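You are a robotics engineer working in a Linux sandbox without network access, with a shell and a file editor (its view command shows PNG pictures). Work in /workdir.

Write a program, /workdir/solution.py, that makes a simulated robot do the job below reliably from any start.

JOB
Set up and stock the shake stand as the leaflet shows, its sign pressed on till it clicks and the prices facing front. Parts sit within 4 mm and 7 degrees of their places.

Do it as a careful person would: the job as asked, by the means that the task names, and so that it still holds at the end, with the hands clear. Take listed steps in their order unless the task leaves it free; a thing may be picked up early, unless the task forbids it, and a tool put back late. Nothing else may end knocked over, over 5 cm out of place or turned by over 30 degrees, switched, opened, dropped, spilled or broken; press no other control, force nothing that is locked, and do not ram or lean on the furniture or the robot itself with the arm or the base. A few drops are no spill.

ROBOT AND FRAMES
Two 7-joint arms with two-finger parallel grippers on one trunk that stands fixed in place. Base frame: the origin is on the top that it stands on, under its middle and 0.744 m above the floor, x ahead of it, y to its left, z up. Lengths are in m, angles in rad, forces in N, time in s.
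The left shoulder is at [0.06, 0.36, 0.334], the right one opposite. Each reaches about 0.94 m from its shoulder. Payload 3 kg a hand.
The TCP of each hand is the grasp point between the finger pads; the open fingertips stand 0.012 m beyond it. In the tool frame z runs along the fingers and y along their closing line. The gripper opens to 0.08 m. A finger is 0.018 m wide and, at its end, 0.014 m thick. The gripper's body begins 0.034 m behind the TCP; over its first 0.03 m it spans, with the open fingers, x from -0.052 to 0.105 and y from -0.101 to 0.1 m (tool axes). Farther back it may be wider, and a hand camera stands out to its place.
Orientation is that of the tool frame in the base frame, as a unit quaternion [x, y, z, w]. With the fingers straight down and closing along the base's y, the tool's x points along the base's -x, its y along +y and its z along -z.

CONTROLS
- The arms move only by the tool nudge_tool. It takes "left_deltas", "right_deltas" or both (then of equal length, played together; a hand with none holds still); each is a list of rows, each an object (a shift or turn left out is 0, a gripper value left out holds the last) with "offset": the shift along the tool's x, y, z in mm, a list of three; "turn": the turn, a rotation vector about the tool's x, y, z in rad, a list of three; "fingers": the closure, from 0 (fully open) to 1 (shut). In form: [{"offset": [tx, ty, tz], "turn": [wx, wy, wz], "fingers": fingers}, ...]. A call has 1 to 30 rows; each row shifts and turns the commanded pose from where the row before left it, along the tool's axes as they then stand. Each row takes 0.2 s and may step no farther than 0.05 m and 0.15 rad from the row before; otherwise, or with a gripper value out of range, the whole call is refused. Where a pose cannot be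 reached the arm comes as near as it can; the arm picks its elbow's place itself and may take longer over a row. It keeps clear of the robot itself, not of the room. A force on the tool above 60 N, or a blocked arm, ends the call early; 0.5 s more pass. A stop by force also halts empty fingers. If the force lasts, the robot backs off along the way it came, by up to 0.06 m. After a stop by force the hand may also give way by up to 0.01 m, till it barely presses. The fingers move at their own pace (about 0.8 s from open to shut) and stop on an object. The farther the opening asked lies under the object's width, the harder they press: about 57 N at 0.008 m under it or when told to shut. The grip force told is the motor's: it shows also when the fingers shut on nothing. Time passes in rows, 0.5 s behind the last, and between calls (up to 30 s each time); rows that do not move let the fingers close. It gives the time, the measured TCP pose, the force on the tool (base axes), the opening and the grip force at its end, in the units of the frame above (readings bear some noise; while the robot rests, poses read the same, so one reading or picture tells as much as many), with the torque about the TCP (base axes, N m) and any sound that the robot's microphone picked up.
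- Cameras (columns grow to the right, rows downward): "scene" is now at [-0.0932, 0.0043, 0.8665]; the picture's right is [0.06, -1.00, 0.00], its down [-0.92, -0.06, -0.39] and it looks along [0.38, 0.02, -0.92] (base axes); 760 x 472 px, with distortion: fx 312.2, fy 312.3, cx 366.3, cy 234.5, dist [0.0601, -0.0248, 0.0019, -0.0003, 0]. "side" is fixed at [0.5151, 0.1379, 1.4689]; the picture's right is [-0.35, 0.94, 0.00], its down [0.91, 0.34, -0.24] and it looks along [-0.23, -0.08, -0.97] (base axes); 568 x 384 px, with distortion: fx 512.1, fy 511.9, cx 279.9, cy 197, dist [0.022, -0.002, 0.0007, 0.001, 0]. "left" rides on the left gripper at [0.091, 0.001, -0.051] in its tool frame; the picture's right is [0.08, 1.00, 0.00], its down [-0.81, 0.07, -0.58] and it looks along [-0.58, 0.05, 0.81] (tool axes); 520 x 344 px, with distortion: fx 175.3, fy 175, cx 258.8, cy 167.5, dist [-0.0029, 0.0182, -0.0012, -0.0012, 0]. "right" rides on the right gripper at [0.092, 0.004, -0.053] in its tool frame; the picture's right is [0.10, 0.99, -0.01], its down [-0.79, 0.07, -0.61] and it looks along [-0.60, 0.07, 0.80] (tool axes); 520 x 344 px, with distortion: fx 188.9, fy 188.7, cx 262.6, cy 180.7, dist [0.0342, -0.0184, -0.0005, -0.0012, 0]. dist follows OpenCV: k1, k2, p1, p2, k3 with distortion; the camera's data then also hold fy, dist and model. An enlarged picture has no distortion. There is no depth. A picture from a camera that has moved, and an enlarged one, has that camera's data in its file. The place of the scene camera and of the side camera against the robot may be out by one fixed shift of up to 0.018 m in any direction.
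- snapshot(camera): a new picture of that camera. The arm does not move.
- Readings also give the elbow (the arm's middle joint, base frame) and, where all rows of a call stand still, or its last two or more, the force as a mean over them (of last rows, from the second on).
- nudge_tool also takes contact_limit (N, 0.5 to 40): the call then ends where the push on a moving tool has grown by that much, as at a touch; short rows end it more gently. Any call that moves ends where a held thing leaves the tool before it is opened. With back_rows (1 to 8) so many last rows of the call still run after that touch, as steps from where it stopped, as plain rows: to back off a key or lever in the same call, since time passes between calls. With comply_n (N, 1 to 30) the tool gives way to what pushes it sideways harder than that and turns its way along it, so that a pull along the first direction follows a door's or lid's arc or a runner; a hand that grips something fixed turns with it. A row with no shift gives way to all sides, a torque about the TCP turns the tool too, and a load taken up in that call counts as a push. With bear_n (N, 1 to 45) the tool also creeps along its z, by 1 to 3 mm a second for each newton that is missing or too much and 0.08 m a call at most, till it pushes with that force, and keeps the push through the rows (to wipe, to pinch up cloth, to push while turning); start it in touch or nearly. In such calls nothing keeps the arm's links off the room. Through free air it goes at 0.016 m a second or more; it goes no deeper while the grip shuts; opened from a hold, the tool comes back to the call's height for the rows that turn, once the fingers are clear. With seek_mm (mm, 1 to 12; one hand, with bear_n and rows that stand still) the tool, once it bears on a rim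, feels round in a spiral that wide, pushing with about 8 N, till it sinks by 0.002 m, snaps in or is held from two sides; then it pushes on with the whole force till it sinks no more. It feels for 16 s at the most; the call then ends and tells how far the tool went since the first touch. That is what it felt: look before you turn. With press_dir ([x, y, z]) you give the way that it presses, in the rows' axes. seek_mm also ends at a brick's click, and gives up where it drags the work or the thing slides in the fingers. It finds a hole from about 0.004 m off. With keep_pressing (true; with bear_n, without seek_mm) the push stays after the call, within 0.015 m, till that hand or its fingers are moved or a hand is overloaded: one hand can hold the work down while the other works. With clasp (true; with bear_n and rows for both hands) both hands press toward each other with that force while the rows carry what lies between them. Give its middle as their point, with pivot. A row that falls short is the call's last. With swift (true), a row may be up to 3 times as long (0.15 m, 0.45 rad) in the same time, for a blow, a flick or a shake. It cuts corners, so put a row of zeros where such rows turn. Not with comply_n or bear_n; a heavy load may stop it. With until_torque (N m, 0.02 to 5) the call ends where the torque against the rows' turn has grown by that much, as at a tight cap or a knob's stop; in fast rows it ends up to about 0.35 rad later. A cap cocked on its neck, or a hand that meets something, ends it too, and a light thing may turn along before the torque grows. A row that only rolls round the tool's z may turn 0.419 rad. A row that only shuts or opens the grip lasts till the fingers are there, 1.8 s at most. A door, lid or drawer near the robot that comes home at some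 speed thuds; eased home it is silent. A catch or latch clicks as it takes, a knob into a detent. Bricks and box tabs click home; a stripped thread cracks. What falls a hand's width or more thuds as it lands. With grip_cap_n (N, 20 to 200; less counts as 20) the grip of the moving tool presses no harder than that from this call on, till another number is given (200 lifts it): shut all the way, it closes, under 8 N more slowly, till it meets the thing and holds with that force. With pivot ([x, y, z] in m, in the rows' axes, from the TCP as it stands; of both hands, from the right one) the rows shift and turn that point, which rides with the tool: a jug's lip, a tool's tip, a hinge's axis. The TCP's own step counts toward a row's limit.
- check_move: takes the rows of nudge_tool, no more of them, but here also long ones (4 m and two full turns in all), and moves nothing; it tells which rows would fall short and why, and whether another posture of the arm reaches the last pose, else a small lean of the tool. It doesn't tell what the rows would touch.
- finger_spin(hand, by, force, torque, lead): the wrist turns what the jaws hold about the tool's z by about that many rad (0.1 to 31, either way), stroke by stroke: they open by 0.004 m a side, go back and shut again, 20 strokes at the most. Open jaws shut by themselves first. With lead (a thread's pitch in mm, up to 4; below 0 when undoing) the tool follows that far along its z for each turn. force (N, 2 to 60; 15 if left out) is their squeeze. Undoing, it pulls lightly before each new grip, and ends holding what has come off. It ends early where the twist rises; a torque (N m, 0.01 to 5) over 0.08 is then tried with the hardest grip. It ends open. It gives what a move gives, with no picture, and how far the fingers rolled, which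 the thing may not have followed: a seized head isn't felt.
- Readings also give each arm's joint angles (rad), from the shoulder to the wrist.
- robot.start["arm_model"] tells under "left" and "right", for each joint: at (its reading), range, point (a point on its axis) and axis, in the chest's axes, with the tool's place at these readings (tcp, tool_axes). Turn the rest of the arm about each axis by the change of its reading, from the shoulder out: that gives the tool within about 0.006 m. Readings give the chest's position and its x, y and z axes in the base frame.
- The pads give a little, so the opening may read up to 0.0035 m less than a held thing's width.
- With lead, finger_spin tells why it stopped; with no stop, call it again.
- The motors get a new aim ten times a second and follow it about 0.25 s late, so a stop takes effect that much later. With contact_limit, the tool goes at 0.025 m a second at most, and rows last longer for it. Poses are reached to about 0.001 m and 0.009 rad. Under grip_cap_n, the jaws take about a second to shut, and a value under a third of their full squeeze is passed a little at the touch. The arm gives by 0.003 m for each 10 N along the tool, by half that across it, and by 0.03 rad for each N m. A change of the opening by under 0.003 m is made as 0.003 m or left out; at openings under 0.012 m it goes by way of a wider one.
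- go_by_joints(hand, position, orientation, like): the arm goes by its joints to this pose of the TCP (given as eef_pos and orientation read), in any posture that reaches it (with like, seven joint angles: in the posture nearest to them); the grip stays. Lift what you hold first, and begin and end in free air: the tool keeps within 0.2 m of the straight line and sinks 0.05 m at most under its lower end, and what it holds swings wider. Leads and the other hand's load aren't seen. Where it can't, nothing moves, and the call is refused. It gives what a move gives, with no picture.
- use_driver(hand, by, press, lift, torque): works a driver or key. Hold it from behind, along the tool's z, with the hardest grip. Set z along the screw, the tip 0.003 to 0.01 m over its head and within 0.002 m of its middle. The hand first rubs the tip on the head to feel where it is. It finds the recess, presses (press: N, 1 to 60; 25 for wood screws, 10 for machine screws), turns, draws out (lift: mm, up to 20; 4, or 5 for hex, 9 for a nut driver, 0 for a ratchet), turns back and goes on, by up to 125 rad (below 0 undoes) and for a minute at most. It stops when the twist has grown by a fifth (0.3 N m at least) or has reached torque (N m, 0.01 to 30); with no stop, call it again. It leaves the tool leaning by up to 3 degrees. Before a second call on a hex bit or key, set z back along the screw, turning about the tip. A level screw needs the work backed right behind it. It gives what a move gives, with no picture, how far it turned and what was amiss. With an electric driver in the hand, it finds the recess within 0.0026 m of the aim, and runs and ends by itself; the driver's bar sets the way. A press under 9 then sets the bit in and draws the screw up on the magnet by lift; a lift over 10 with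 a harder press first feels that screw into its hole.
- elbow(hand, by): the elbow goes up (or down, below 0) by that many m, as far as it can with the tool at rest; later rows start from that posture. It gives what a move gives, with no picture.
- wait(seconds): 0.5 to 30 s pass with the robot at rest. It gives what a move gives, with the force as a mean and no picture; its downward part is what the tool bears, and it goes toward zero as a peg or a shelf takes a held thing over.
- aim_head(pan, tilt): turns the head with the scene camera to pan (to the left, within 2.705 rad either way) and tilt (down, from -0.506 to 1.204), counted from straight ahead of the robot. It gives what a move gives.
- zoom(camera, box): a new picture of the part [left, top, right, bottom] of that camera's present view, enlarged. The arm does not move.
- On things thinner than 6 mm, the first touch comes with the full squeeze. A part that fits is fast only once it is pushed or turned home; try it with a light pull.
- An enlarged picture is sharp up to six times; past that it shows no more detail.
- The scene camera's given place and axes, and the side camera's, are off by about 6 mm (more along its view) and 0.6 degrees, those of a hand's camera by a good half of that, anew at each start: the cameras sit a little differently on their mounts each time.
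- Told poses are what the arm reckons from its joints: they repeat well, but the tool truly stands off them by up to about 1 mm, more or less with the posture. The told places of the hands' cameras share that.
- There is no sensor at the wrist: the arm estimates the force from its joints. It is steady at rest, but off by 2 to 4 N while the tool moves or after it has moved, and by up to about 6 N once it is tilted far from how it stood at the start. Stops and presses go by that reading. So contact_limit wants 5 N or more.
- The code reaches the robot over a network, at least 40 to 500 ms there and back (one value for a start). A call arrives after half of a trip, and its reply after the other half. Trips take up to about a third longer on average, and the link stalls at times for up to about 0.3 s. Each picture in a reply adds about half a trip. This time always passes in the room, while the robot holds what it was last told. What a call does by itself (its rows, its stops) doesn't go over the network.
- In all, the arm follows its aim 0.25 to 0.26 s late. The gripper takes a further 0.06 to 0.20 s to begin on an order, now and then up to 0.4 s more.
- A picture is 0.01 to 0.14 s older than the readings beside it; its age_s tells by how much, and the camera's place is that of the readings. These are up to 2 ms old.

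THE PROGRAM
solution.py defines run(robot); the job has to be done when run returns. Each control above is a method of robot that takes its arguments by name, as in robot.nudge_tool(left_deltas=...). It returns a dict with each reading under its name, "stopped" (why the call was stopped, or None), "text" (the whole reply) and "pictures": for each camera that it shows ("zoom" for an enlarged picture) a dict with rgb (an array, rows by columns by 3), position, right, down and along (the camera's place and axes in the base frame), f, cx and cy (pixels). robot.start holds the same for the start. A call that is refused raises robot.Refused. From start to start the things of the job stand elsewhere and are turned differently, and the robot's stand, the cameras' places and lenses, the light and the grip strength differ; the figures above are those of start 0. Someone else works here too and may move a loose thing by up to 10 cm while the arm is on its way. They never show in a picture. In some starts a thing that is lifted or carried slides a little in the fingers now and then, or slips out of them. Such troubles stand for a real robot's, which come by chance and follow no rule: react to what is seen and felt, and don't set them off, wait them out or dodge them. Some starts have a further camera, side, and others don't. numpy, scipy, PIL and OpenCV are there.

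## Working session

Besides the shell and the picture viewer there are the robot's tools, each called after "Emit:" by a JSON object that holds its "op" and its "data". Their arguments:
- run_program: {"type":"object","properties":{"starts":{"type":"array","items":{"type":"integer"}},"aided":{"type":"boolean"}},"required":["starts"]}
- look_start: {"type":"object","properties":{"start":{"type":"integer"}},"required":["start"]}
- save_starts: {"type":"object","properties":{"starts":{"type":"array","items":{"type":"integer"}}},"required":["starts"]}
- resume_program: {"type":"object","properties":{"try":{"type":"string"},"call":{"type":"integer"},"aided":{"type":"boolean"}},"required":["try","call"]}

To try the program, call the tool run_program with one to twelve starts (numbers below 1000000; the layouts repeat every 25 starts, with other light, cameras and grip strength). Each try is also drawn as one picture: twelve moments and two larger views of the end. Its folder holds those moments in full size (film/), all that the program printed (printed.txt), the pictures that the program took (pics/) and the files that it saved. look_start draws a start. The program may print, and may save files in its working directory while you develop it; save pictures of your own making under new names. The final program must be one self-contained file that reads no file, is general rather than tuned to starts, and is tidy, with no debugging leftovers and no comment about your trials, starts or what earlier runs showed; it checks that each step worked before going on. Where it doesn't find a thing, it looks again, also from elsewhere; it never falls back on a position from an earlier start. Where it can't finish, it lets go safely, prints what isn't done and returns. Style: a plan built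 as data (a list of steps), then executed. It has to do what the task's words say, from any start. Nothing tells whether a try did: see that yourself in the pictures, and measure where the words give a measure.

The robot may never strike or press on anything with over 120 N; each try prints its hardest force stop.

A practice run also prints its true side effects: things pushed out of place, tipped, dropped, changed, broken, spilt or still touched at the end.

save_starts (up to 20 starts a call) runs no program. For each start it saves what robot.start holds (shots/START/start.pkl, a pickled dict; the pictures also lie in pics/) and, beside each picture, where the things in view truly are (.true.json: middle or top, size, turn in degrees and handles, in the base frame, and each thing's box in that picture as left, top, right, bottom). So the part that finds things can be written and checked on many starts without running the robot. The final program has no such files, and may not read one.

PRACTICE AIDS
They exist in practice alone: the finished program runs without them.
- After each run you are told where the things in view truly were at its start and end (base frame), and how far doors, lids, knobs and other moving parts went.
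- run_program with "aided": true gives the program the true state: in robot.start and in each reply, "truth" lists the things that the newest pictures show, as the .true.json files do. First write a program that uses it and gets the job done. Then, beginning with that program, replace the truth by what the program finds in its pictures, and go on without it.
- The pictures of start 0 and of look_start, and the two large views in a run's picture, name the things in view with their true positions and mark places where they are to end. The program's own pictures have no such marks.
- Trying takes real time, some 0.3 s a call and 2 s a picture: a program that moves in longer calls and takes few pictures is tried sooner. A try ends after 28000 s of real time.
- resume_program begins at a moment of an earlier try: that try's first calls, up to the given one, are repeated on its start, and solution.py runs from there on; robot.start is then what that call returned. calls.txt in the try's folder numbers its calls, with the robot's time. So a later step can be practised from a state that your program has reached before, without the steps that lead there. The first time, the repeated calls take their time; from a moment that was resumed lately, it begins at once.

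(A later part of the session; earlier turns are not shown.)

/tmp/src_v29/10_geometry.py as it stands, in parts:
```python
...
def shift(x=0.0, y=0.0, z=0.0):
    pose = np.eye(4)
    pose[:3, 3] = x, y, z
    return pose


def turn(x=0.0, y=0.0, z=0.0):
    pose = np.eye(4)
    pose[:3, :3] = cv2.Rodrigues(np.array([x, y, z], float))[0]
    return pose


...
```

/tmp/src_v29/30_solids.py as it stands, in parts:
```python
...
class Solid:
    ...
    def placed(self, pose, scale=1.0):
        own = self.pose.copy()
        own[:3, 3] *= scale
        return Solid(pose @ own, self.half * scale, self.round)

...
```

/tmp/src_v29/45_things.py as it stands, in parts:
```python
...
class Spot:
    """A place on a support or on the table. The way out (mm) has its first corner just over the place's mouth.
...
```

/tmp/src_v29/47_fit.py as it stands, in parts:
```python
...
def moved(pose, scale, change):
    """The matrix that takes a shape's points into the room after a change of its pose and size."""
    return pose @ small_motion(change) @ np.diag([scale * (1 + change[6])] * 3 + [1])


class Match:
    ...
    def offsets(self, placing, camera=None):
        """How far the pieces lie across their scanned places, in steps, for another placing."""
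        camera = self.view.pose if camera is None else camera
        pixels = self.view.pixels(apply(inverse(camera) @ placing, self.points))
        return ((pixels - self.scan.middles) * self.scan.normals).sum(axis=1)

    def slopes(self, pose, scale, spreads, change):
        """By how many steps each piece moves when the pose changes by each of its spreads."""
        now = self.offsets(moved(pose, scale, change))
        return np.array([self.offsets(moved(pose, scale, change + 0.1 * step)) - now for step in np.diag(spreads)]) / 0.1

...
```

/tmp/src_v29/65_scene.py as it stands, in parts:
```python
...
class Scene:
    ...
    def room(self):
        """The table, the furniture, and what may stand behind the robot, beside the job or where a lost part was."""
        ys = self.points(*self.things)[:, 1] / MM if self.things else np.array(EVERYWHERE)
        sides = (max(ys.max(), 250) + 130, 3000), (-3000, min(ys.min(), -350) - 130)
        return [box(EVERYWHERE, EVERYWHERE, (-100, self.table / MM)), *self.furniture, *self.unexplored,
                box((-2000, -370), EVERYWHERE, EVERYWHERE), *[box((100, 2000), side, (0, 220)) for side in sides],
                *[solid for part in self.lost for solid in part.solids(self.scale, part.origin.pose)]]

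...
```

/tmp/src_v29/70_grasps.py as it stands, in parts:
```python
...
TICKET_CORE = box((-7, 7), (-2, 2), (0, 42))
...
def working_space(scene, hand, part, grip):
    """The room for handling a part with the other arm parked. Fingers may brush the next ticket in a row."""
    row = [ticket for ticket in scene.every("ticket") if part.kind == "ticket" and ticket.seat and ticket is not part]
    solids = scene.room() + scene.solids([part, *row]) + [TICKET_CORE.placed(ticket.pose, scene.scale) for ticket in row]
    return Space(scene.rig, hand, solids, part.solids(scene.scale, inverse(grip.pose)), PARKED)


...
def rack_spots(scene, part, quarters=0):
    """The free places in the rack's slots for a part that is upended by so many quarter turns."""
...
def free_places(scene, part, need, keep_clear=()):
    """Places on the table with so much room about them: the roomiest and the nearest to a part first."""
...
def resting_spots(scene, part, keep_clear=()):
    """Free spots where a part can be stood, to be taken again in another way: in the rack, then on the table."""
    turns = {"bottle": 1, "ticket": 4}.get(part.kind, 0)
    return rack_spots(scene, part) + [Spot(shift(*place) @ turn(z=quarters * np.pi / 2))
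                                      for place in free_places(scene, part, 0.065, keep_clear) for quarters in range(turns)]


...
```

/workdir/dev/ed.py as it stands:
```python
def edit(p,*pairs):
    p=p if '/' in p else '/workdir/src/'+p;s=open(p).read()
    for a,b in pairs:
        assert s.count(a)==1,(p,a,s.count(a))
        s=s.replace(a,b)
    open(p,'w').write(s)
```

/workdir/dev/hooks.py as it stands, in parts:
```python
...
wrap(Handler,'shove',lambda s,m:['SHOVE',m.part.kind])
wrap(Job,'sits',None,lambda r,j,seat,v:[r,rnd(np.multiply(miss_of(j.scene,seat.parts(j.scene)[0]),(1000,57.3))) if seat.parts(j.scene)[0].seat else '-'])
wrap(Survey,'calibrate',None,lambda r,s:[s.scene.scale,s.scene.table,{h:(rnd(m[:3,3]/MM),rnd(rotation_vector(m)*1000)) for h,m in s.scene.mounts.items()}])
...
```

```bash
cd /workdir && sed -i "s/wrap(Job,'sits',None,lambda r,j,seat,v:/wrap(Job,'sits',None,lambda r,j,seat,*v:/" dev/hooks.py && sed -n 41p src/47_fit.py && sed -n 117,121p src/49_strays.py && python - <<'E'
exec(open('/workdir/dev/ed.py').read())
edit('47_fit.py',('''        return np.array([self.offsets(moved(pose, scale, change + 0.1 * step)) - now for step in np.diag(spreads)]) / 0.1''',
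'''        return 10 * np.array([self.offsets(moved(pose, scale, change + step / 10)) - now for step in np.diag(spreads)])'''))
edit('70_grasps.py',('''    solids = scene.room() + scene.solids([part, *row]) + [TICKET_CORE.placed(ticket.pose, scene.scale) for ticket in row]
''','''    cores = [TICKET_CORE.placed(ticket.pose, scene.scale) for ticket in row]
    solids = scene.room() + scene.solids([part, *row]) + cores
'''),
('''    turns = {"bottle": 1, "ticket": 4}.get(part.kind, 0)
    return rack_spots(scene, part) + [Spot(shift(*place) @ turn(z=quarters * np.pi / 2))
                                      for place in free_places(scene, part, 0.065, keep_clear) for quarters in range(turns)]
''','''    yaws = np.pi / 2 * np.arange({"bottle": 1, "ticket": 4}.get(part.kind, 0))
    return rack_spots(scene, part) + [Spot(shift(*place) @ turn(z=yaw))
                                      for place in free_places(scene, part, 0.065, keep_clear) for yaw in yaws]
'''))
E
./mk; sleep 200; pgrep -f t23.py | wc -l
```

```text
        return np.array([self.offsets(moved(pose, scale, change + 0.1 * step)) - now for step in np.diag(spreads)]) / 0.1
        found = Fit(pose @ upended(shape, scale, quarters), scale)
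        for share in (1, 0.5, 0.25):
            found = fit(views, shape, found.pose, scale, share * spread(3, 3, 3, 5, 3, 0 if shape.flanks else 3), solids)
        fits.append(found)
    return max(fits, key=lambda found: found.share + 0.02 * found.pose[2, 2])
2
```

Emit:
{"op": "run_program", "data": {"starts": [407,418,401,409,413,414,424,400,404,411], "aided": true}}

```text
start 407: the program ran to its end; ended at 1193 s after 539 calls; force stops 0; side effects: none; picture: runs/043_start407/film.png
truly, at the start (base frame, m): stand base middle [0.289, 0.181, 0.022], turned -88.0 degrees; punched back panel middle [0.294, 0.527, 0.082], turned -82.0 degrees; lane divider middle [0.22, 0.66, 0.034], turned 98.0 degrees; lane divider middle [0.261, 0.377, 0.034], turned 98.0 degrees; price ticket middle [0.183, 0.511, 0.025], turned 98.0 degrees; shake bottle middle [0.305, 0.023, 0.062], turned -52.0 degrees; shake bottle middle [0.446, 0.091, 0.062], turned 79.0 degrees; price ticket middle [0.194, 0.432, 0.025], turned 98.0 degrees; shake bottle middle [0.32, -0.081, 0.062], turned 157.0 degrees; shake bottle middle [0.364, -0.182, 0.062], turned -142.0 degrees; price ticket middle [0.172, 0.589, 0.025], turned 98.0 degrees; shake bottle middle [0.24, -0.186, 0.062], turned -66.0 degrees; shake bottle middle [0.162, 0.077, 0.062], turned -128.0 degrees; header sign middle [0.246, 0.52, 0.034], turned 98.0 degrees; yellow-collared spray head middle [0.205, 0.896, 0.096], turned -86.0 degrees; yellow trigger middle [0.203, 0.925, 0.142], turned to -0.0 degrees (shut 0.0, open 20.0)
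truly, at the end (base frame, m): stand base middle [0.41, 0.212, 0.022], turned -88.0 degrees; punched back panel middle [0.486, 0.215, 0.091], turned -88.0 degrees; lane divider middle [0.411, 0.244, 0.042], turned 92.0 degrees; lane divider middle [0.415, 0.181, 0.042], turned -88.0 degrees; price ticket middle [0.331, 0.273, 0.034], turned -88.0 degrees; shake bottle middle [0.44, 0.277, 0.077], turned -49.0 degrees; shake bottle middle [0.383, 0.275, 0.077], turned -129.0 degrees; price ticket middle [0.334, 0.21, 0.034], turned -88.0 degrees; shake bottle middle [0.385, 0.211, 0.077], turned -171.0 degrees; shake bottle middle [0.443, 0.214, 0.077], turned 70.0 degrees; price ticket middle [0.337, 0.146, 0.034], turned -88.0 degrees; shake bottle middle [0.444, 0.15, 0.077], turned 26.0 degrees; shake bottle middle [0.387, 0.148, 0.077], turned -65.0 degrees; header sign middle [0.486, 0.215, 0.19], turned -88.0 degrees; yellow-collared spray head middle [0.205, 0.896, 0.096], turned -86.0 degrees; yellow trigger middle [0.203, 0.925, 0.142], turned to -0.0 degrees (shut 0.0, open 20.0)
truly, parts that move: yellow trigger turns from 0 (shut) to 20 (open) degrees: -0 at the start, -0 to -0 on the way, -0 at the end; stapler arm turns from 0 (shut) to 9 (open) degrees: -0 at the start, -0 to -0 on the way, -0 at the end
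The stand is set up and stocked.
VERDICT worst 1.5

start 418: the program ran to its end; ended at 920 s after 511 calls; force stops 0; side effects: none; picture: runs/043_start418/film.png
truly, at the start (base frame, m): stand base middle [0.173, -0.133, 0.021], turned 13.0 degrees; punched back panel middle [0.401, 0.229, 0.076], turned -77.0 degrees; lane divider middle [0.323, 0.345, 0.031], turned 103.0 degrees; lane divider middle [0.383, 0.091, 0.031], turned 103.0 degrees; price ticket middle [0.301, 0.206, 0.024], turned 103.0 degrees; shake bottle middle [0.205, -0.389, 0.058], turned -177.0 degrees; shake bottle middle [0.412, -0.569, 0.058], turned -153.0 degrees; price ticket middle [0.318, 0.136, 0.024], turned 103.0 degrees; shake bottle middle [0.44, -0.142, 0.058], turned 150.0 degrees; shake bottle middle [0.37, -0.443, 0.058], turned -7.0 degrees; price ticket middle [0.285, 0.277, 0.024], turned 103.0 degrees; shake bottle middle [0.448, -0.461, 0.058], turned -128.0 degrees; shake bottle middle [0.405, -0.335, 0.058], turned -165.0 degrees; header sign middle [0.358, 0.219, 0.031], turned 103.0 degrees; stand leaflet middle [0.636, -0.425, 0.133], turned -85.0 degrees; slotted block middle [0.353, 0.218, 0.006], turned -77.0 degrees
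truly, at the end (base frame, m): stand base middle [0.292, -0.074, 0.021], turned 13.0 degrees; punched back panel middle [0.277, -0.007, 0.084], turned 13.0 degrees; lane divider middle [0.32, -0.065, 0.039], turned 13.0 degrees; lane divider middle [0.264, -0.078, 0.039], turned 13.0 degrees; price ticket middle [0.251, -0.155, 0.031], turned 13.0 degrees; shake bottle middle [0.243, -0.111, 0.071], turned 135.0 degrees; shake bottle middle [0.229, -0.059, 0.071], turned -140.0 degrees; price ticket middle [0.307, -0.142, 0.031], turned 12.0 degrees; shake bottle middle [0.297, -0.097, 0.071], turned 133.0 degrees; shake bottle middle [0.286, -0.046, 0.071], turned -54.0 degrees; price ticket middle [0.365, -0.129, 0.031], turned 13.0 degrees; shake bottle middle [0.341, -0.033, 0.071], turned -115.0 degrees; shake bottle middle [0.353, -0.084, 0.071], turned 178.0 degrees; header sign middle [0.277, -0.007, 0.174], turned 13.0 degrees; yellow-collared spray head middle [0.243, 0.633, 0.097], turned -86.0 degrees; purple trigger middle [0.311, 0.666, 0.143], turned to -0.0 degrees (shut 0.0, open 20.0)
truly, parts that move: purple trigger turns from 0 (shut) to 20 (open) degrees: -0 at the start, -0 to -0 on the way, -0 at the end
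The stand is set up and stocked.
VERDICT worst 2.1

start 401: the program ran to its end; ended at 1116 s after 587 calls; force stops 0; side effects: none; picture: runs/043_start401/film.png
truly, at the start (base frame, m): stand base middle [0.378, 0.145, 0.023], turned -81.0 degrees; punched back panel middle [0.334, 0.434, 0.08], turned -103.0 degrees; lane divider middle [0.314, 0.577, 0.034], turned 77.0 degrees; lane divider middle [0.255, 0.313, 0.034], turned 77.0 degrees; price ticket middle [0.231, 0.457, 0.026], turned 77.0 degrees; shake bottle middle [0.303, -0.187, 0.061], turned 69.0 degrees; shake bottle middle [0.31, -0.1, 0.061], turned 39.0 degrees; price ticket middle [0.214, 0.384, 0.026], turned 77.0 degrees; shake bottle middle [0.162, -0.279, 0.061], turned 133.0 degrees; shake bottle middle [0.157, 0.057, 0.061], turned 171.0 degrees; price ticket middle [0.247, 0.53, 0.026], turned 77.0 degrees; shake bottle middle [0.148, -0.056, 0.061], turned -143.0 degrees; shake bottle middle [0.372, -0.028, 0.061], turned 98.0 degrees; header sign middle [0.289, 0.444, 0.034], turned 77.0 degrees; stand leaflet middle [0.599, -0.169, 0.138], turned -89.0 degrees; stapler arm middle [0.642, -0.571, 0.037], turned to -0.0 degrees (shut 0.0, open 9.0)
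truly, at the end (base frame, m): stand base middle [0.378, 0.145, 0.023], turned -81.0 degrees; punched back panel middle [0.448, 0.155, 0.088], turned 99.0 degrees; lane divider middle [0.385, 0.116, 0.042], turned -81.0 degrees; lane divider middle [0.375, 0.175, 0.042], turned -82.0 degrees; price ticket middle [0.297, 0.194, 0.034], turned -81.0 degrees; shake bottle middle [0.4, 0.21, 0.075], turned -132.0 degrees; shake bottle middle [0.345, 0.201, 0.075], turned 48.0 degrees; price ticket middle [0.307, 0.135, 0.034], turned -81.0 degrees; shake bottle middle [0.353, 0.141, 0.075], turned -38.0 degrees; shake bottle middle [0.408, 0.15, 0.075], turned 90.0 degrees; price ticket middle [0.316, 0.074, 0.034], turned -81.0 degrees; shake bottle middle [0.363, 0.081, 0.075], turned 100.0 degrees; shake bottle middle [0.417, 0.089, 0.075], turned 136.0 degrees; header sign middle [0.448, 0.155, 0.182], turned -81.0 degrees; purple-collared spray head middle [0.364, 0.867, 0.098], turned -90.0 degrees; orange-collared spray head middle [0.434, 0.868, 0.098], turned -90.0 degrees
truly, parts that move: stapler arm turns from 0 (shut) to 9 (open) degrees: -0 at the start, -0 to -0 on the way, -0 at the end; orange trigger turns from 0 (shut) to 20 (open) degrees: -0 at the start, -0 to -0 on the way, -0 at the end; yellow mailer left inner wall turns from 90 (shut) to 0 (open) degrees: 0 at the start, 0 to 0 on the way, 0 at the end
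put in the front right bottle: the left arm was stopped: stopped (left hand): the held thing left the tool; the commanded pose is now the measured one
The stand is set up and stocked.
VERDICT worst 2.4

start 409: the program ran to its end; ended at 1159 s after 586 calls; force stops 0; side effects: none; picture: runs/043_start409/film.png
truly, at the start (base frame, m): stand base middle [0.281, 0.098, 0.014], turned -125.0 degrees; punched back panel middle [0.355, 0.39, 0.069], turned -89.0 degrees; lane divider middle [0.304, 0.52, 0.025], turned 91.0 degrees; lane divider middle [0.308, 0.258, 0.025], turned 91.0 degrees; price ticket middle [0.253, 0.388, 0.017], turned 91.0 degrees; shake bottle middle [0.352, -0.11, 0.051], turned -148.0 degrees; shake bottle middle [0.269, -0.128, 0.051], turned -152.0 degrees; price ticket middle [0.254, 0.316, 0.017], turned 91.0 degrees; shake bottle middle [0.13, -0.077, 0.051], turned 160.0 degrees; shake bottle middle [0.35, -0.226, 0.051], turned 82.0 degrees; price ticket middle [0.252, 0.461, 0.017], turned 91.0 degrees; shake bottle middle [0.448, -0.262, 0.051], turned 92.0 degrees; shake bottle middle [0.353, -0.378, 0.051], turned -115.0 degrees; header sign middle [0.311, 0.389, 0.025], turned 91.0 degrees; stand leaflet middle [0.609, -0.272, 0.126], turned -92.0 degrees; stapler arm middle [0.632, -0.625, 0.029], turned to -0.0 degrees (shut 0.0, open 9.0)
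truly, at the end (base frame, m): stand base middle [0.372, 0.097, 0.014], turned -125.0 degrees; punched back panel middle [0.428, 0.058, 0.077], turned 55.0 degrees; lane divider middle [0.357, 0.072, 0.033], turned -125.0 degrees; lane divider middle [0.391, 0.119, 0.033], turned -125.0 degrees; price ticket middle [0.348, 0.185, 0.025], turned -125.0 degrees; shake bottle middle [0.43, 0.127, 0.065], turned -123.0 degrees; shake bottle middle [0.387, 0.158, 0.065], turned -127.0 degrees; price ticket middle [0.315, 0.138, 0.025], turned -125.0 degrees; shake bottle middle [0.352, 0.11, 0.065], turned -176.0 degrees; shake bottle middle [0.395, 0.081, 0.065], turned 107.0 degrees; price ticket middle [0.28, 0.09, 0.025], turned -125.0 degrees; shake bottle middle [0.363, 0.034, 0.065], turned 118.0 degrees; shake bottle middle [0.318, 0.064, 0.065], turned 171.0 degrees; header sign middle [0.428, 0.058, 0.168], turned -125.0 degrees; orange-collared spray head middle [0.441, 0.816, 0.09], turned -90.0 degrees; blue-collared spray head middle [0.511, 0.816, 0.09], turned -90.0 degrees
truly, parts that move: stapler arm turns from 0 (shut) to 9 (open) degrees: -0 at the start, -0 to -0 on the way, -0 at the end
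put in the front right bottle: the bottle slipped out of the fingers
put in the front right bottle: the bottle slipped out of the fingers
The stand is set up and stocked.
VERDICT worst 2.1

start 413: the program ran to its end; ended at 1180 s after 498 calls; force stops 0; side effects: none; picture: runs/043_start413/film.png
truly, at the start (base frame, m): stand base middle [0.246, 0.145, 0.026], turned -61.0 degrees; punched back panel middle [0.377, 0.474, 0.087], turned -94.0 degrees; lane divider middle [0.334, 0.622, 0.037], turned 86.0 degrees; lane divider middle [0.311, 0.334, 0.037], turned 86.0 degrees; price ticket middle [0.264, 0.482, 0.029], turned 86.0 degrees; shake bottle middle [0.429, 0.087, 0.066], turned -167.0 degrees; shake bottle middle [0.234, -0.239, 0.066], turned -63.0 degrees; price ticket middle [0.258, 0.403, 0.029], turned 86.0 degrees; shake bottle middle [0.542, 0.14, 0.066], turned -40.0 degrees; shake bottle middle [0.462, 0.001, 0.066], turned 18.0 degrees; price ticket middle [0.27, 0.562, 0.029], turned 86.0 degrees; shake bottle middle [0.232, -0.065, 0.066], turned -96.0 degrees; shake bottle middle [0.459, -0.183, 0.066], turned 59.0 degrees; header sign middle [0.328, 0.478, 0.037], turned 86.0 degrees; stand leaflet middle [0.632, -0.147, 0.133], turned -87.0 degrees; slotted block middle [0.323, 0.478, 0.01], turned -94.0 degrees
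truly, at the end (base frame, m): stand base middle [0.276, 0.145, 0.026], turned -61.0 degrees; punched back panel middle [0.343, 0.182, 0.095], turned 119.0 degrees; lane divider middle [0.295, 0.119, 0.046], turned 119.0 degrees; lane divider middle [0.264, 0.175, 0.046], turned -61.0 degrees; price ticket middle [0.177, 0.165, 0.037], turned -61.0 degrees; shake bottle middle [0.273, 0.219, 0.081], turned -169.0 degrees; shake bottle middle [0.223, 0.189, 0.081], turned 176.0 degrees; price ticket middle [0.209, 0.109, 0.037], turned -61.0 degrees; shake bottle middle [0.256, 0.133, 0.081], turned -42.0 degrees; shake bottle middle [0.304, 0.161, 0.081], turned 17.0 degrees; price ticket middle [0.241, 0.051, 0.037], turned -61.0 degrees; shake bottle middle [0.285, 0.076, 0.081], turned -38.0 degrees; shake bottle middle [0.336, 0.106, 0.081], turned -2.0 degrees; header sign middle [0.343, 0.182, 0.196], turned 119.0 degrees; yellow-collared spray head middle [0.253, 0.897, 0.099], turned -87.0 degrees; purple-collared spray head middle [0.323, 0.901, 0.099], turned -87.0 degrees
truly, parts that move: stapler arm turns from 0 (shut) to 9 (open) degrees: -0 at the start, -0 to -0 on the way, -0 at the end; yellow mailer left inner wall turns from 90 (shut) to 0 (open) degrees: 0 at the start, 0 to 0 on the way, 0 at the end; yellow mailer left wall top turns from 90 (shut) to 0 (open) degrees: 0 at the start, 0 to 0 on the way, 0 at the end
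The stand is set up and stocked.
VERDICT worst 2.6

start 414: the program ran to its end; ended at 861 s after 486 calls; force stops 0; side effects: none; picture: runs/043_start414/film.png
truly, at the start (base frame, m): stand base middle [0.221, -0.001, 0.019], turned 34.0 degrees; punched back panel middle [0.275, 0.335, 0.077], turned -89.0 degrees; lane divider middle [0.221, 0.472, 0.03], turned 91.0 degrees; lane divider middle [0.225, 0.196, 0.03], turned 91.0 degrees; price ticket middle [0.167, 0.333, 0.022], turned 91.0 degrees; shake bottle middle [0.406, -0.154, 0.058], turned 99.0 degrees; shake bottle middle [0.171, -0.167, 0.058], turned -62.0 degrees; price ticket middle [0.168, 0.256, 0.022], turned 91.0 degrees; shake bottle middle [0.394, -0.368, 0.058], turned 104.0 degrees; shake bottle middle [0.451, -0.262, 0.058], turned -177.0 degrees; price ticket middle [0.166, 0.41, 0.022], turned 91.0 degrees; shake bottle middle [0.331, -0.302, 0.058], turned -57.0 degrees; shake bottle middle [0.448, 0.102, 0.058], turned -108.0 degrees; header sign middle [0.228, 0.334, 0.03], turned 91.0 degrees; stand leaflet middle [0.619, -0.329, 0.132], turned -87.0 degrees; stapler arm middle [0.666, -0.691, 0.034], turned to -0.0 degrees (shut 0.0, open 9.0)
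truly, at the end (base frame, m): stand base middle [0.221, -0.001, 0.019], turned 34.0 degrees; punched back panel middle [0.181, 0.06, 0.086], turned 34.0 degrees; lane divider middle [0.245, 0.019, 0.038], turned 34.0 degrees; lane divider middle [0.194, -0.015, 0.038], turned 34.0 degrees; price ticket middle [0.211, -0.096, 0.03], turned 34.0 degrees; shake bottle middle [0.153, -0.011, 0.072], turned -17.0 degrees; shake bottle middle [0.183, -0.056, 0.072], turned -179.0 degrees; price ticket middle [0.262, -0.063, 0.03], turned 34.0 degrees; shake bottle middle [0.235, -0.021, 0.072], turned 167.0 degrees; shake bottle middle [0.205, 0.024, 0.072], turned 37.0 degrees; price ticket middle [0.313, -0.027, 0.03], turned 35.0 degrees; shake bottle middle [0.254, 0.06, 0.072], turned -83.0 degrees; shake bottle middle [0.287, 0.014, 0.072], turned -134.0 degrees; header sign middle [0.181, 0.06, 0.182], turned -146.0 degrees; yellow-collared spray head middle [0.245, 0.727, 0.093], turned -87.0 degrees; purple-collared spray head middle [0.315, 0.731, 0.093], turned -87.0 degrees
truly, parts that move: stapler arm turns from 0 (shut) to 9 (open) degrees: -0 at the start, -0 to -0 on the way, -0 at the end
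The stand is set up and stocked.
VERDICT worst 2.4

start 424: the program ran to its end; ended at 800 s after 436 calls; force stops 0; side effects: none; picture: runs/043_start424/film.png
truly, at the start (base frame, m): stand base middle [0.278, 0.007, 0.022], turned -90.0 degrees; punched back panel middle [0.429, 0.338, 0.079], turned -105.0 degrees; lane divider middle [0.415, 0.482, 0.033], turned 75.0 degrees; lane divider middle [0.344, 0.222, 0.033], turned 75.0 degrees; price ticket middle [0.326, 0.366, 0.025], turned 75.0 degrees; shake bottle middle [0.298, -0.412, 0.06], turned 58.0 degrees; shake bottle middle [0.44, -0.101, 0.06], turned -86.0 degrees; price ticket middle [0.306, 0.294, 0.025], turned 75.0 degrees; shake bottle middle [0.38, -0.226, 0.06], turned -87.0 degrees; shake bottle middle [0.219, -0.169, 0.06], turned -147.0 degrees; price ticket middle [0.346, 0.439, 0.025], turned 75.0 degrees; shake bottle middle [0.308, -0.3, 0.06], turned 73.0 degrees; shake bottle middle [0.463, 0.065, 0.06], turned -177.0 degrees; header sign middle [0.384, 0.351, 0.033], turned 75.0 degrees; stand leaflet middle [0.591, -0.345, 0.12], turned -85.0 degrees; slotted block middle [0.379, 0.352, 0.007], turned -105.0 degrees
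truly, at the end (base frame, m): stand base middle [0.278, 0.007, 0.022], turned -90.0 degrees; punched back panel middle [0.35, 0.006, 0.087], turned -90.0 degrees; lane divider middle [0.281, 0.037, 0.041], turned 90.0 degrees; lane divider middle [0.281, -0.023, 0.041], turned -90.0 degrees; price ticket middle [0.206, 0.068, 0.033], turned -90.0 degrees; shake bottle middle [0.254, 0.067, 0.074], turned -122.0 degrees; shake bottle middle [0.309, 0.066, 0.074], turned -26.0 degrees; price ticket middle [0.206, 0.008, 0.033], turned -91.0 degrees; shake bottle middle [0.309, 0.007, 0.074], turned 34.0 degrees; shake bottle middle [0.253, 0.007, 0.074], turned -144.0 degrees; price ticket middle [0.206, -0.053, 0.033], turned -90.0 degrees; shake bottle middle [0.254, -0.054, 0.074], turned 133.0 degrees; shake bottle middle [0.31, -0.053, 0.074], turned -177.0 degrees; header sign middle [0.35, 0.006, 0.181], turned 90.0 degrees; yellow-collared spray head middle [0.276, 0.734, 0.097], turned -89.0 degrees; purple-collared spray head middle [0.346, 0.735, 0.097], turned -89.0 degrees
The stand is set up and stocked.
VERDICT worst 2.3

start 400: the program ran to its end; ended at 1193 s after 564 calls; force stops 0; side effects: none; picture: runs/043_start400/film.png
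truly, at the start (base frame, m): stand base middle [0.211, 0.008, 0.018], turned 61.0 degrees; punched back panel middle [0.323, 0.4, 0.072], turned -85.0 degrees; lane divider middle [0.266, 0.523, 0.029], turned 95.0 degrees; lane divider middle [0.286, 0.269, 0.029], turned 95.0 degrees; price ticket middle [0.224, 0.392, 0.021], turned 95.0 degrees; shake bottle middle [0.287, -0.166, 0.054], turned -8.0 degrees; shake bottle middle [0.321, -0.284, 0.054], turned -148.0 degrees; price ticket middle [0.229, 0.321, 0.021], turned 95.0 degrees; shake bottle middle [0.277, -0.395, 0.054], turned -165.0 degrees; price ticket middle [0.218, 0.462, 0.021], turned 95.0 degrees; shake bottle middle [0.199, -0.165, 0.054], turned 156.0 degrees; shake bottle middle [0.376, -0.199, 0.054], turned 61.0 degrees; header sign middle [0.28, 0.396, 0.029], turned 95.0 degrees; stand leaflet middle [0.515, -0.3, 0.12], turned -94.0 degrees; stapler arm middle [0.51, -0.699, 0.036], turned to -0.0 degrees (shut 0.0, open 9.0)
truly, at the end (base frame, m): stand base middle [0.211, 0.008, 0.018], turned 61.0 degrees; punched back panel middle [0.152, 0.04, 0.08], turned 61.0 degrees; lane divider middle [0.222, 0.034, 0.036], turned 61.0 degrees; lane divider middle [0.195, -0.015, 0.036], turned 61.0 degrees; price ticket middle [0.242, -0.075, 0.029], turned 61.0 degrees; shake bottle middle [0.158, -0.028, 0.067], turned -68.0 degrees; shake bottle middle [0.204, -0.053, 0.067], turned 178.0 degrees; price ticket middle [0.269, -0.025, 0.029], turned 61.0 degrees; shake bottle middle [0.228, -0.003, 0.067], turned 118.0 degrees; shake bottle middle [0.187, 0.022, 0.067], turned -164.0 degrees; price ticket middle [0.298, 0.025, 0.029], turned 61.0 degrees; shake bottle middle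 [0.214, 0.072, 0.067], turned 126.0 degrees; shake bottle middle [0.259, 0.047, 0.067], turned 91.0 degrees; header sign middle [0.152, 0.04, 0.168], turned -119.0 degrees; yellow-collared spray head middle [0.275, 0.762, 0.095], turned -94.0 degrees; yellow trigger middle [0.277, 0.79, 0.141], turned to -0.0 degrees (shut 0.0, open 20.0)
truly, parts that move: stapler arm turns from 0 (shut) to 9 (open) degrees: -0 at the start, -0 to -0 on the way, -0 at the end; yellow trigger turns from 0 (shut) to 20 (open) degrees: -0 at the start, -0 to -0 on the way, -0 at the end; yellow mailer left back ear turns from 90 (shut) to 0 (open) degrees: 0 at the start, 0 to 0 on the way, 0 at the end; yellow mailer left inner wall turns from 90 (shut) to 0 (open) degrees: 0 at the start, 0 to 0 on the way, 0 at the end
The stand is set up and stocked.
VERDICT worst 2.3

start 404: the program ran to its end; ended at 967 s after 515 calls; force stops 0; side effects: none; picture: runs/043_start404/film.png
truly, at the start (base frame, m): stand base middle [0.184, 0.041, 0.017], turned -91.0 degrees; punched back panel middle [0.309, 0.353, 0.075], turned -106.0 degrees; lane divider middle [0.298, 0.499, 0.028], turned 74.0 degrees; lane divider middle [0.221, 0.236, 0.028], turned 74.0 degrees; price ticket middle [0.206, 0.383, 0.02], turned 74.0 degrees; shake bottle middle [0.459, 0.138, 0.056], turned 89.0 degrees; shake bottle middle [0.326, -0.208, 0.056], turned 3.0 degrees; price ticket middle [0.184, 0.31, 0.02], turned 74.0 degrees; shake bottle middle [0.104, -0.137, 0.056], turned 63.0 degrees; shake bottle middle [0.425, -0.206, 0.056], turned 102.0 degrees; price ticket middle [0.227, 0.456, 0.02], turned 74.0 degrees; shake bottle middle [0.465, -0.065, 0.056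], turned -67.0 degrees; shake bottle middle [0.381, 0.052, 0.056], turned -124.0 degrees; header sign middle [0.264, 0.366, 0.028], turned 74.0 degrees; stand leaflet middle [0.631, -0.23, 0.136], turned -89.0 degrees; calculator middle [0.575, 0.53, 0.002], turned -76.0 degrees
truly, at the end (base frame, m): stand base middle [0.305, 0.042, 0.017], turned -91.0 degrees; punched back panel middle [0.378, 0.041, 0.083], turned 89.0 degrees; lane divider middle [0.308, 0.011, 0.036], turned -91.0 degrees; lane divider middle [0.309, 0.072, 0.036], turned -91.0 degrees; price ticket middle [0.234, 0.105, 0.028], turned -91.0 degrees; shake bottle middle [0.283, 0.102, 0.07], turned 88.0 degrees; shake bottle middle [0.337, 0.101, 0.07], turned -148.0 degrees; price ticket middle [0.233, 0.044, 0.028], turned -92.0 degrees; shake bottle middle [0.28, 0.043, 0.07], turned 92.0 degrees; shake bottle middle [0.335, 0.04, 0.07], turned -138.0 degrees; price ticket middle [0.231, -0.018, 0.028], turned -91.0 degrees; shake bottle middle [0.279, -0.019, 0.07], turned -68.0 degrees; shake bottle middle [0.335, -0.02, 0.07], turned 55.0 degrees; header sign middle [0.378, 0.041, 0.178], turned 89.0 degrees; jerky box middle [0.365, -0.747, 0.035], turned -166.0 degrees
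truly, parts that move: stapler arm turns from 0 (shut) to 9 (open) degrees: -0 at the start, -0 to -0 on the way, -0 at the end
The stand is set up and stocked.
VERDICT worst 2.1

start 411: the program ran to its end; ended at 2061 s after 963 calls; force stops 0; side effects: shake banana on the floor; picture: runs/043_start411/film.png
truly, at the start (base frame, m): stand base middle [0.321, 0.01, 0.023], turned -76.0 degrees; punched back panel middle [0.292, 0.328, 0.083], turned -98.0 degrees; lane divider middle [0.26, 0.475, 0.035], turned 82.0 degrees; lane divider middle [0.218, 0.196, 0.035], turned 82.0 degrees; price ticket middle [0.182, 0.344, 0.026], turned 82.0 degrees; shake bottle middle [0.18, -0.232, 0.063], turned 1.0 degrees; shake bottle middle [0.457, 0.121, 0.063], turned 30.0 degrees; price ticket middle [0.171, 0.266, 0.026], turned 82.0 degrees; shake bottle middle [0.428, -0.274, 0.063], turned 96.0 degrees; shake bottle middle [0.474, -0.16, 0.063], turned 84.0 degrees; price ticket middle [0.194, 0.422, 0.026], turned 82.0 degrees; shake bottle middle [0.291, -0.403, 0.063], turned -108.0 degrees; shake bottle middle [0.291, -0.184, 0.063], turned 105.0 degrees; header sign middle [0.244, 0.335, 0.035], turned 82.0 degrees; stand leaflet middle [0.669, -0.233, 0.141], turned -88.0 degrees
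truly, at the end (base frame, m): stand base middle [0.321, 0.01, 0.023], turned -76.0 degrees; punched back panel middle [0.393, 0.028, 0.091], turned -76.0 degrees; lane divider middle [0.332, -0.019, 0.043], turned -76.0 degrees; lane divider middle [0.317, 0.041, 0.043], turned -76.0 degrees; price ticket middle [0.182, 0.344, 0.026], turned 82.0 degrees; shake bottle middle [0.18, -0.232, 0.063], turned 1.0 degrees; shake bottle middle [0.335, 0.078, 0.077], turned -163.0 degrees; price ticket middle [0.171, 0.266, 0.026], turned 82.0 degrees; shake bottle middle [0.351, 0.017, 0.077], turned 168.0 degrees; shake bottle middle [0.474, -0.16, 0.063], turned 84.0 degrees; price ticket middle [0.194, 0.422, 0.026], turned 82.0 degrees; shake bottle middle [0.291, -0.403, 0.063], turned -108.0 degrees; shake bottle middle [-0.365, -0.097, -0.716], turned -46.0 degrees; header sign middle [0.393, 0.028, 0.189], turned 104.0 degrees; yellow-collared spray head middle [0.264, 0.801, 0.097], turned -85.0 degrees; purple-collared spray head middle [0.333, 0.807, 0.097], turned -85.0 degrees
truly, parts that move: stapler arm turns from 0 (shut) to 9 (open) degrees: -0 at the start, -0 to -0 on the way, -0 at the end
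put in the back right bottle: the bottle slipped out of the fingers
put in the back right bottle: cannot find the bottle
put in the back right bottle: cannot find the bottle
put in the back right bottle: cannot find the bottle
put in the back right bottle: cannot find the bottle
Not done: put in the back right bottle; put in the front left bottle; put in the front middle bottle; put in the front right bottle; put in the middle ticket; put in the left ticket; put in the right ticket; check the stand; take the hands clear.
VERDICT worst 349.8 back left bottle [-2.2, -1.8, -0.5] 0 0 back right bottle [-64.4, -1.0, -0.5] 0 0 front left bottle [-2.2, 54.6, -0.5] 0 0
```

```bash
cd /workdir && for s in 411 409 401; do echo "### $s"; grep -n "PRINT" runs/043_start$s/log.txt | head -2 | while IFS=: read n rest; do sed -n "$((n-7)),$((n))p" runs/043_start$s/log.txt | cut -c1-190; done; done; grep bottle runs/043_start411/truth.txt | tail -6; grep bottle runs/043_start409/truth.txt | tail -8;  grep bottle runs/043_start401/truth.txt | tail -6
```

```text
### 411
[252|566|1195] sits -> False -
[252|566|1212] next_move -> left bottle 2 cost 0.88 grip 0.20 direct
[252|566|1212] bring
[256|578|1218]   measure bottle [69] True 0.92/0.92 moved [0.7, 1.7, -0.1] [0.0, 0.0, 0.0] TRUE [0.4, -0.2, -0.7] yaw 15.0 tilt 0
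[259|585|1222] grasp -> 0.0344 0.0355 53.0
[262|591|1227]    ! go_by_joints stopped (left hand): the held thing left the tool thud
[263|594|1229]    ! go_by_joints  thud
[264|595|1230] PRINT put in the back right bottle: the bottle slipped out of the fingers
[403|864|1487] fits -> bottle [70, 71, 72, 73, 98, 99, 100, 101, 120, 121, 122, 123] ['0.47 [377.0, -41.0, 77.0] t172', '0.22 [196.0, -349.0, 43.0] t136', '0.17 [297.0, -150.0, 69.0] t152']
[415|896|1515] fits -> bottle [125, 127, 129] ['0.47 [395.0, -8.0, 119.0] t160', '0.43 [390.0, -14.0, 120.0] t161', '0.40 [371.0, -48.0, 77.0] t179']
[415|896|1515] examine -> EXAMINE False bottle [343.0, -50.0, -796.0] [-0.0, -0.0, 1.0]   TRUE [-698.1, 127.0, 78.0] yaw 29.9 tilt 90
[429|923|1538] fits -> bottle [131, 133, 135] ['0.24 [209.0, -331.0, 52.0] t125', '0.23 [147.0, -371.0, 91.0] t145', '0.23 [173.0, -359.0, 97.0] t39']
[429|923|1538] examine -> EXAMINE False bottle [343.0, -50.0, -796.0] [-0.0, -0.0, 1.0]   TRUE [-698.1, 127.0, 78.0] yaw 29.9 tilt 90
[441|946|1560] fits -> bottle [137, 139, 141] ['0.40 [297.0, -111.0, 127.0] t147', '0.33 [306.0, -114.0, 136.0] t149', '0.27 [314.0, -83.0, 142.0] t39']
[441|946|1560] examine -> EXAMINE False bottle [343.0, -50.0, -796.0] [-0.0, -0.0, 1.0]   TRUE [-698.1, 127.0, 78.0] yaw 29.9 tilt 90
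[441|946|1560] PRINT put in the back right bottle: cannot find the bottle
### 409
[333|680|1128] carry_out ===== put in the front right bottle
[333|680|1128] sits -> False -
[333|680|1147] next_move -> right bottle 2 cost 0.70 grip 0.20 direct
[333|680|1147] bring
[339|703|1159]   measure bottle [76] True 0.92/0.89 moved [0.8, 0.3, 0.2] [0.0, 0.0, 0.0] TRUE [0.5, 0.0, 0.3] yaw -25.0 tilt 0
[342|710|1163] grasp -> 0.0332 0.0330 47.8
[344|713|1166]    ! nudge_tool stopped in row 4 (right hand): the held thing left the tool None
[344|713|1166] PRINT put in the front right bottle: the bottle slipped out of the fingers
[366|747|1205] fits -> bottle [77, 78, 79, 80] ['0.94 [395.0, -436.0, 14.0] t90', '0.56 [400.0, -435.0, 51.0] t177', '0.55 [328.0, 68.0, 62.0] t11']
[379|773|1232] fits -> bottle [84, 86, 88] ['0.97 [395.0, -435.0, 15.0] t89', '0.95 [395.0, -435.0, 15.0] t89', '0.95 [395.0, -435.0, 15.0] t89']
[379|773|1232] examine -> EXAMINE True bottle [395.0, -435.0, 15.0] [1.0, -0.0, 0.01] askew  TRUE [-0.3, -0.1, 1.1] yaw -0.1 tilt 90
[379|773|1249] bring RIGHTING bottle right w46 at[6.0, 0.0, 62.0] tilt34->up(T) [360.0, -380.0, -9.0] c0.7
[382|793|1258]   measure bottle [89] True 0.96/0.93 moved [0.7, 0.1, 1.4] [0.1, -0.0, 0.0] TRUE [-0.9, -0.1, -0.3] yaw -0.3 tilt 90
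[385|800|1262] grasp -> 0.0455 0.0460 47.6
[386|802|1264]    ! nudge_tool stopped in row 5 (right hand): the held thing left the tool None
[386|802|1264] PRINT put in the front right bottle: the bottle slipped out of the fingers
### 401
[326|631|1113] sits -> False -
[326|631|1114] next_move -> left bottle 2 cost 0.33 grip 0.00 direct
[326|631|1114] bring
[332|644|1121]   measure bottle [74] True 0.83/0.74 moved [0.9, 1.9, 0.2] [0.0, 0.0, 0.0] TRUE [-1.2, -0.9, 0.2] yaw 37.0 tilt 0
[335|650|1124] grasp -> 0.0345 0.0340 44.1
[338|653|1129]    ODD POSTURE left [0.892, -0.108, 0.48, 2.641, 0.084, 0.597, 1.302] [0.909, -0.368, 0.438, 2.517, 0.183, 0.967, 1.218] [0.895, -0.265, 0.461, 2.574, 0.157, 0.801, 1.232]
[338|654|1129]    ! go_by_joints stopped (left hand): the held thing left the tool None
[338|654|1129] PRINT put in the front right bottle: the left arm was stopped: stopped (left hand): the held thing left the tool; the commanded pose is now the measured one
[576|1103|1633]   measure ticket [125, 127] True 0.76/0.55 moved [1.5, 2.5, -0.0] [-0.1, 0.0, 1.1] TRUE [-0.3, -3.9, -0.2] yaw 0.2 tilt 0
[585|1112|1640]   measure base [134, 136] True 0.90/0.90 moved [-0.1, -0.1, 0.0] [0.0, 0.0, 0.2] TRUE [0.9, 1.0, -0.1] yaw 0.1 tilt 0
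[585|1112|1640]   measure ticket [133, 135] True 0.88/0.85 moved [-0.2, 0.4, 0.3] [-0.0, 0.0, 0.9] TRUE [0.0, -0.7, -0.9] yaw -0.7 tilt 0
[585|1112|1640] sits -> True [0.5, 0.9]
[585|1112|1640]   measure ticket [125, 127] True 0.92/0.90 moved [0.7, -0.4, -0.0] [0.0, 0.0, 0.2] TRUE [1.1, -0.2, -0.4] yaw -0.1 tilt 0
[585|1112|1640] sits -> True [0.5, 0.2]
[585|1112|1640] carry_out ===== take the hands clear
[586|1116|1642] PRINT The stand is set up and stocked.
1 0 shake bottle [0.291, -0.184, 0.063] 105.0 0
213 486 shake bottle [0.314, 0.072, 0.157] -163.0 0
219 499 shake bottle [0.335, 0.078, 0.077] -163.0 0
240 539 shake bottle [0.33, 0.011, 0.199] 168.0 1
252 566 shake bottle [0.351, 0.017, 0.077] 168.0 0
269 605 shake bottle [-0.365, -0.097, -0.716] -46.0 90
313 642 shake bottle [0.386, 0.158, 0.065] -127.0 0
327 667 shake bottle [0.331, 0.124, 0.177] -175.0 0
333 680 shake bottle [0.352, 0.11, 0.065] -176.0 0
348 720 shake bottle [0.396, -0.436, 0.015] -146.0 90
435 896 shake bottle [0.36, -0.381, 0.14] 177.0 1
443 918 shake bottle [0.361, -0.379, 0.051] 177.0 0
453 935 shake bottle [0.3, 0.076, 0.192] 172.0 0
459 950 shake bottle [0.318, 0.063, 0.065] 172.0 0
326 631 shake bottle [0.353, 0.141, 0.075] -38.0 0
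344 665 shake bottle [0.239, -0.095, 0.024] -111.0 90
389 760 shake bottle [0.199, -0.1, 0.152] 62.0 0
406 792 shake bottle [0.199, -0.099, 0.061] 62.0 0
415 806 shake bottle [0.34, 0.078, 0.218] 100.0 0
421 820 shake bottle [0.363, 0.081, 0.075] 100.0 0
```

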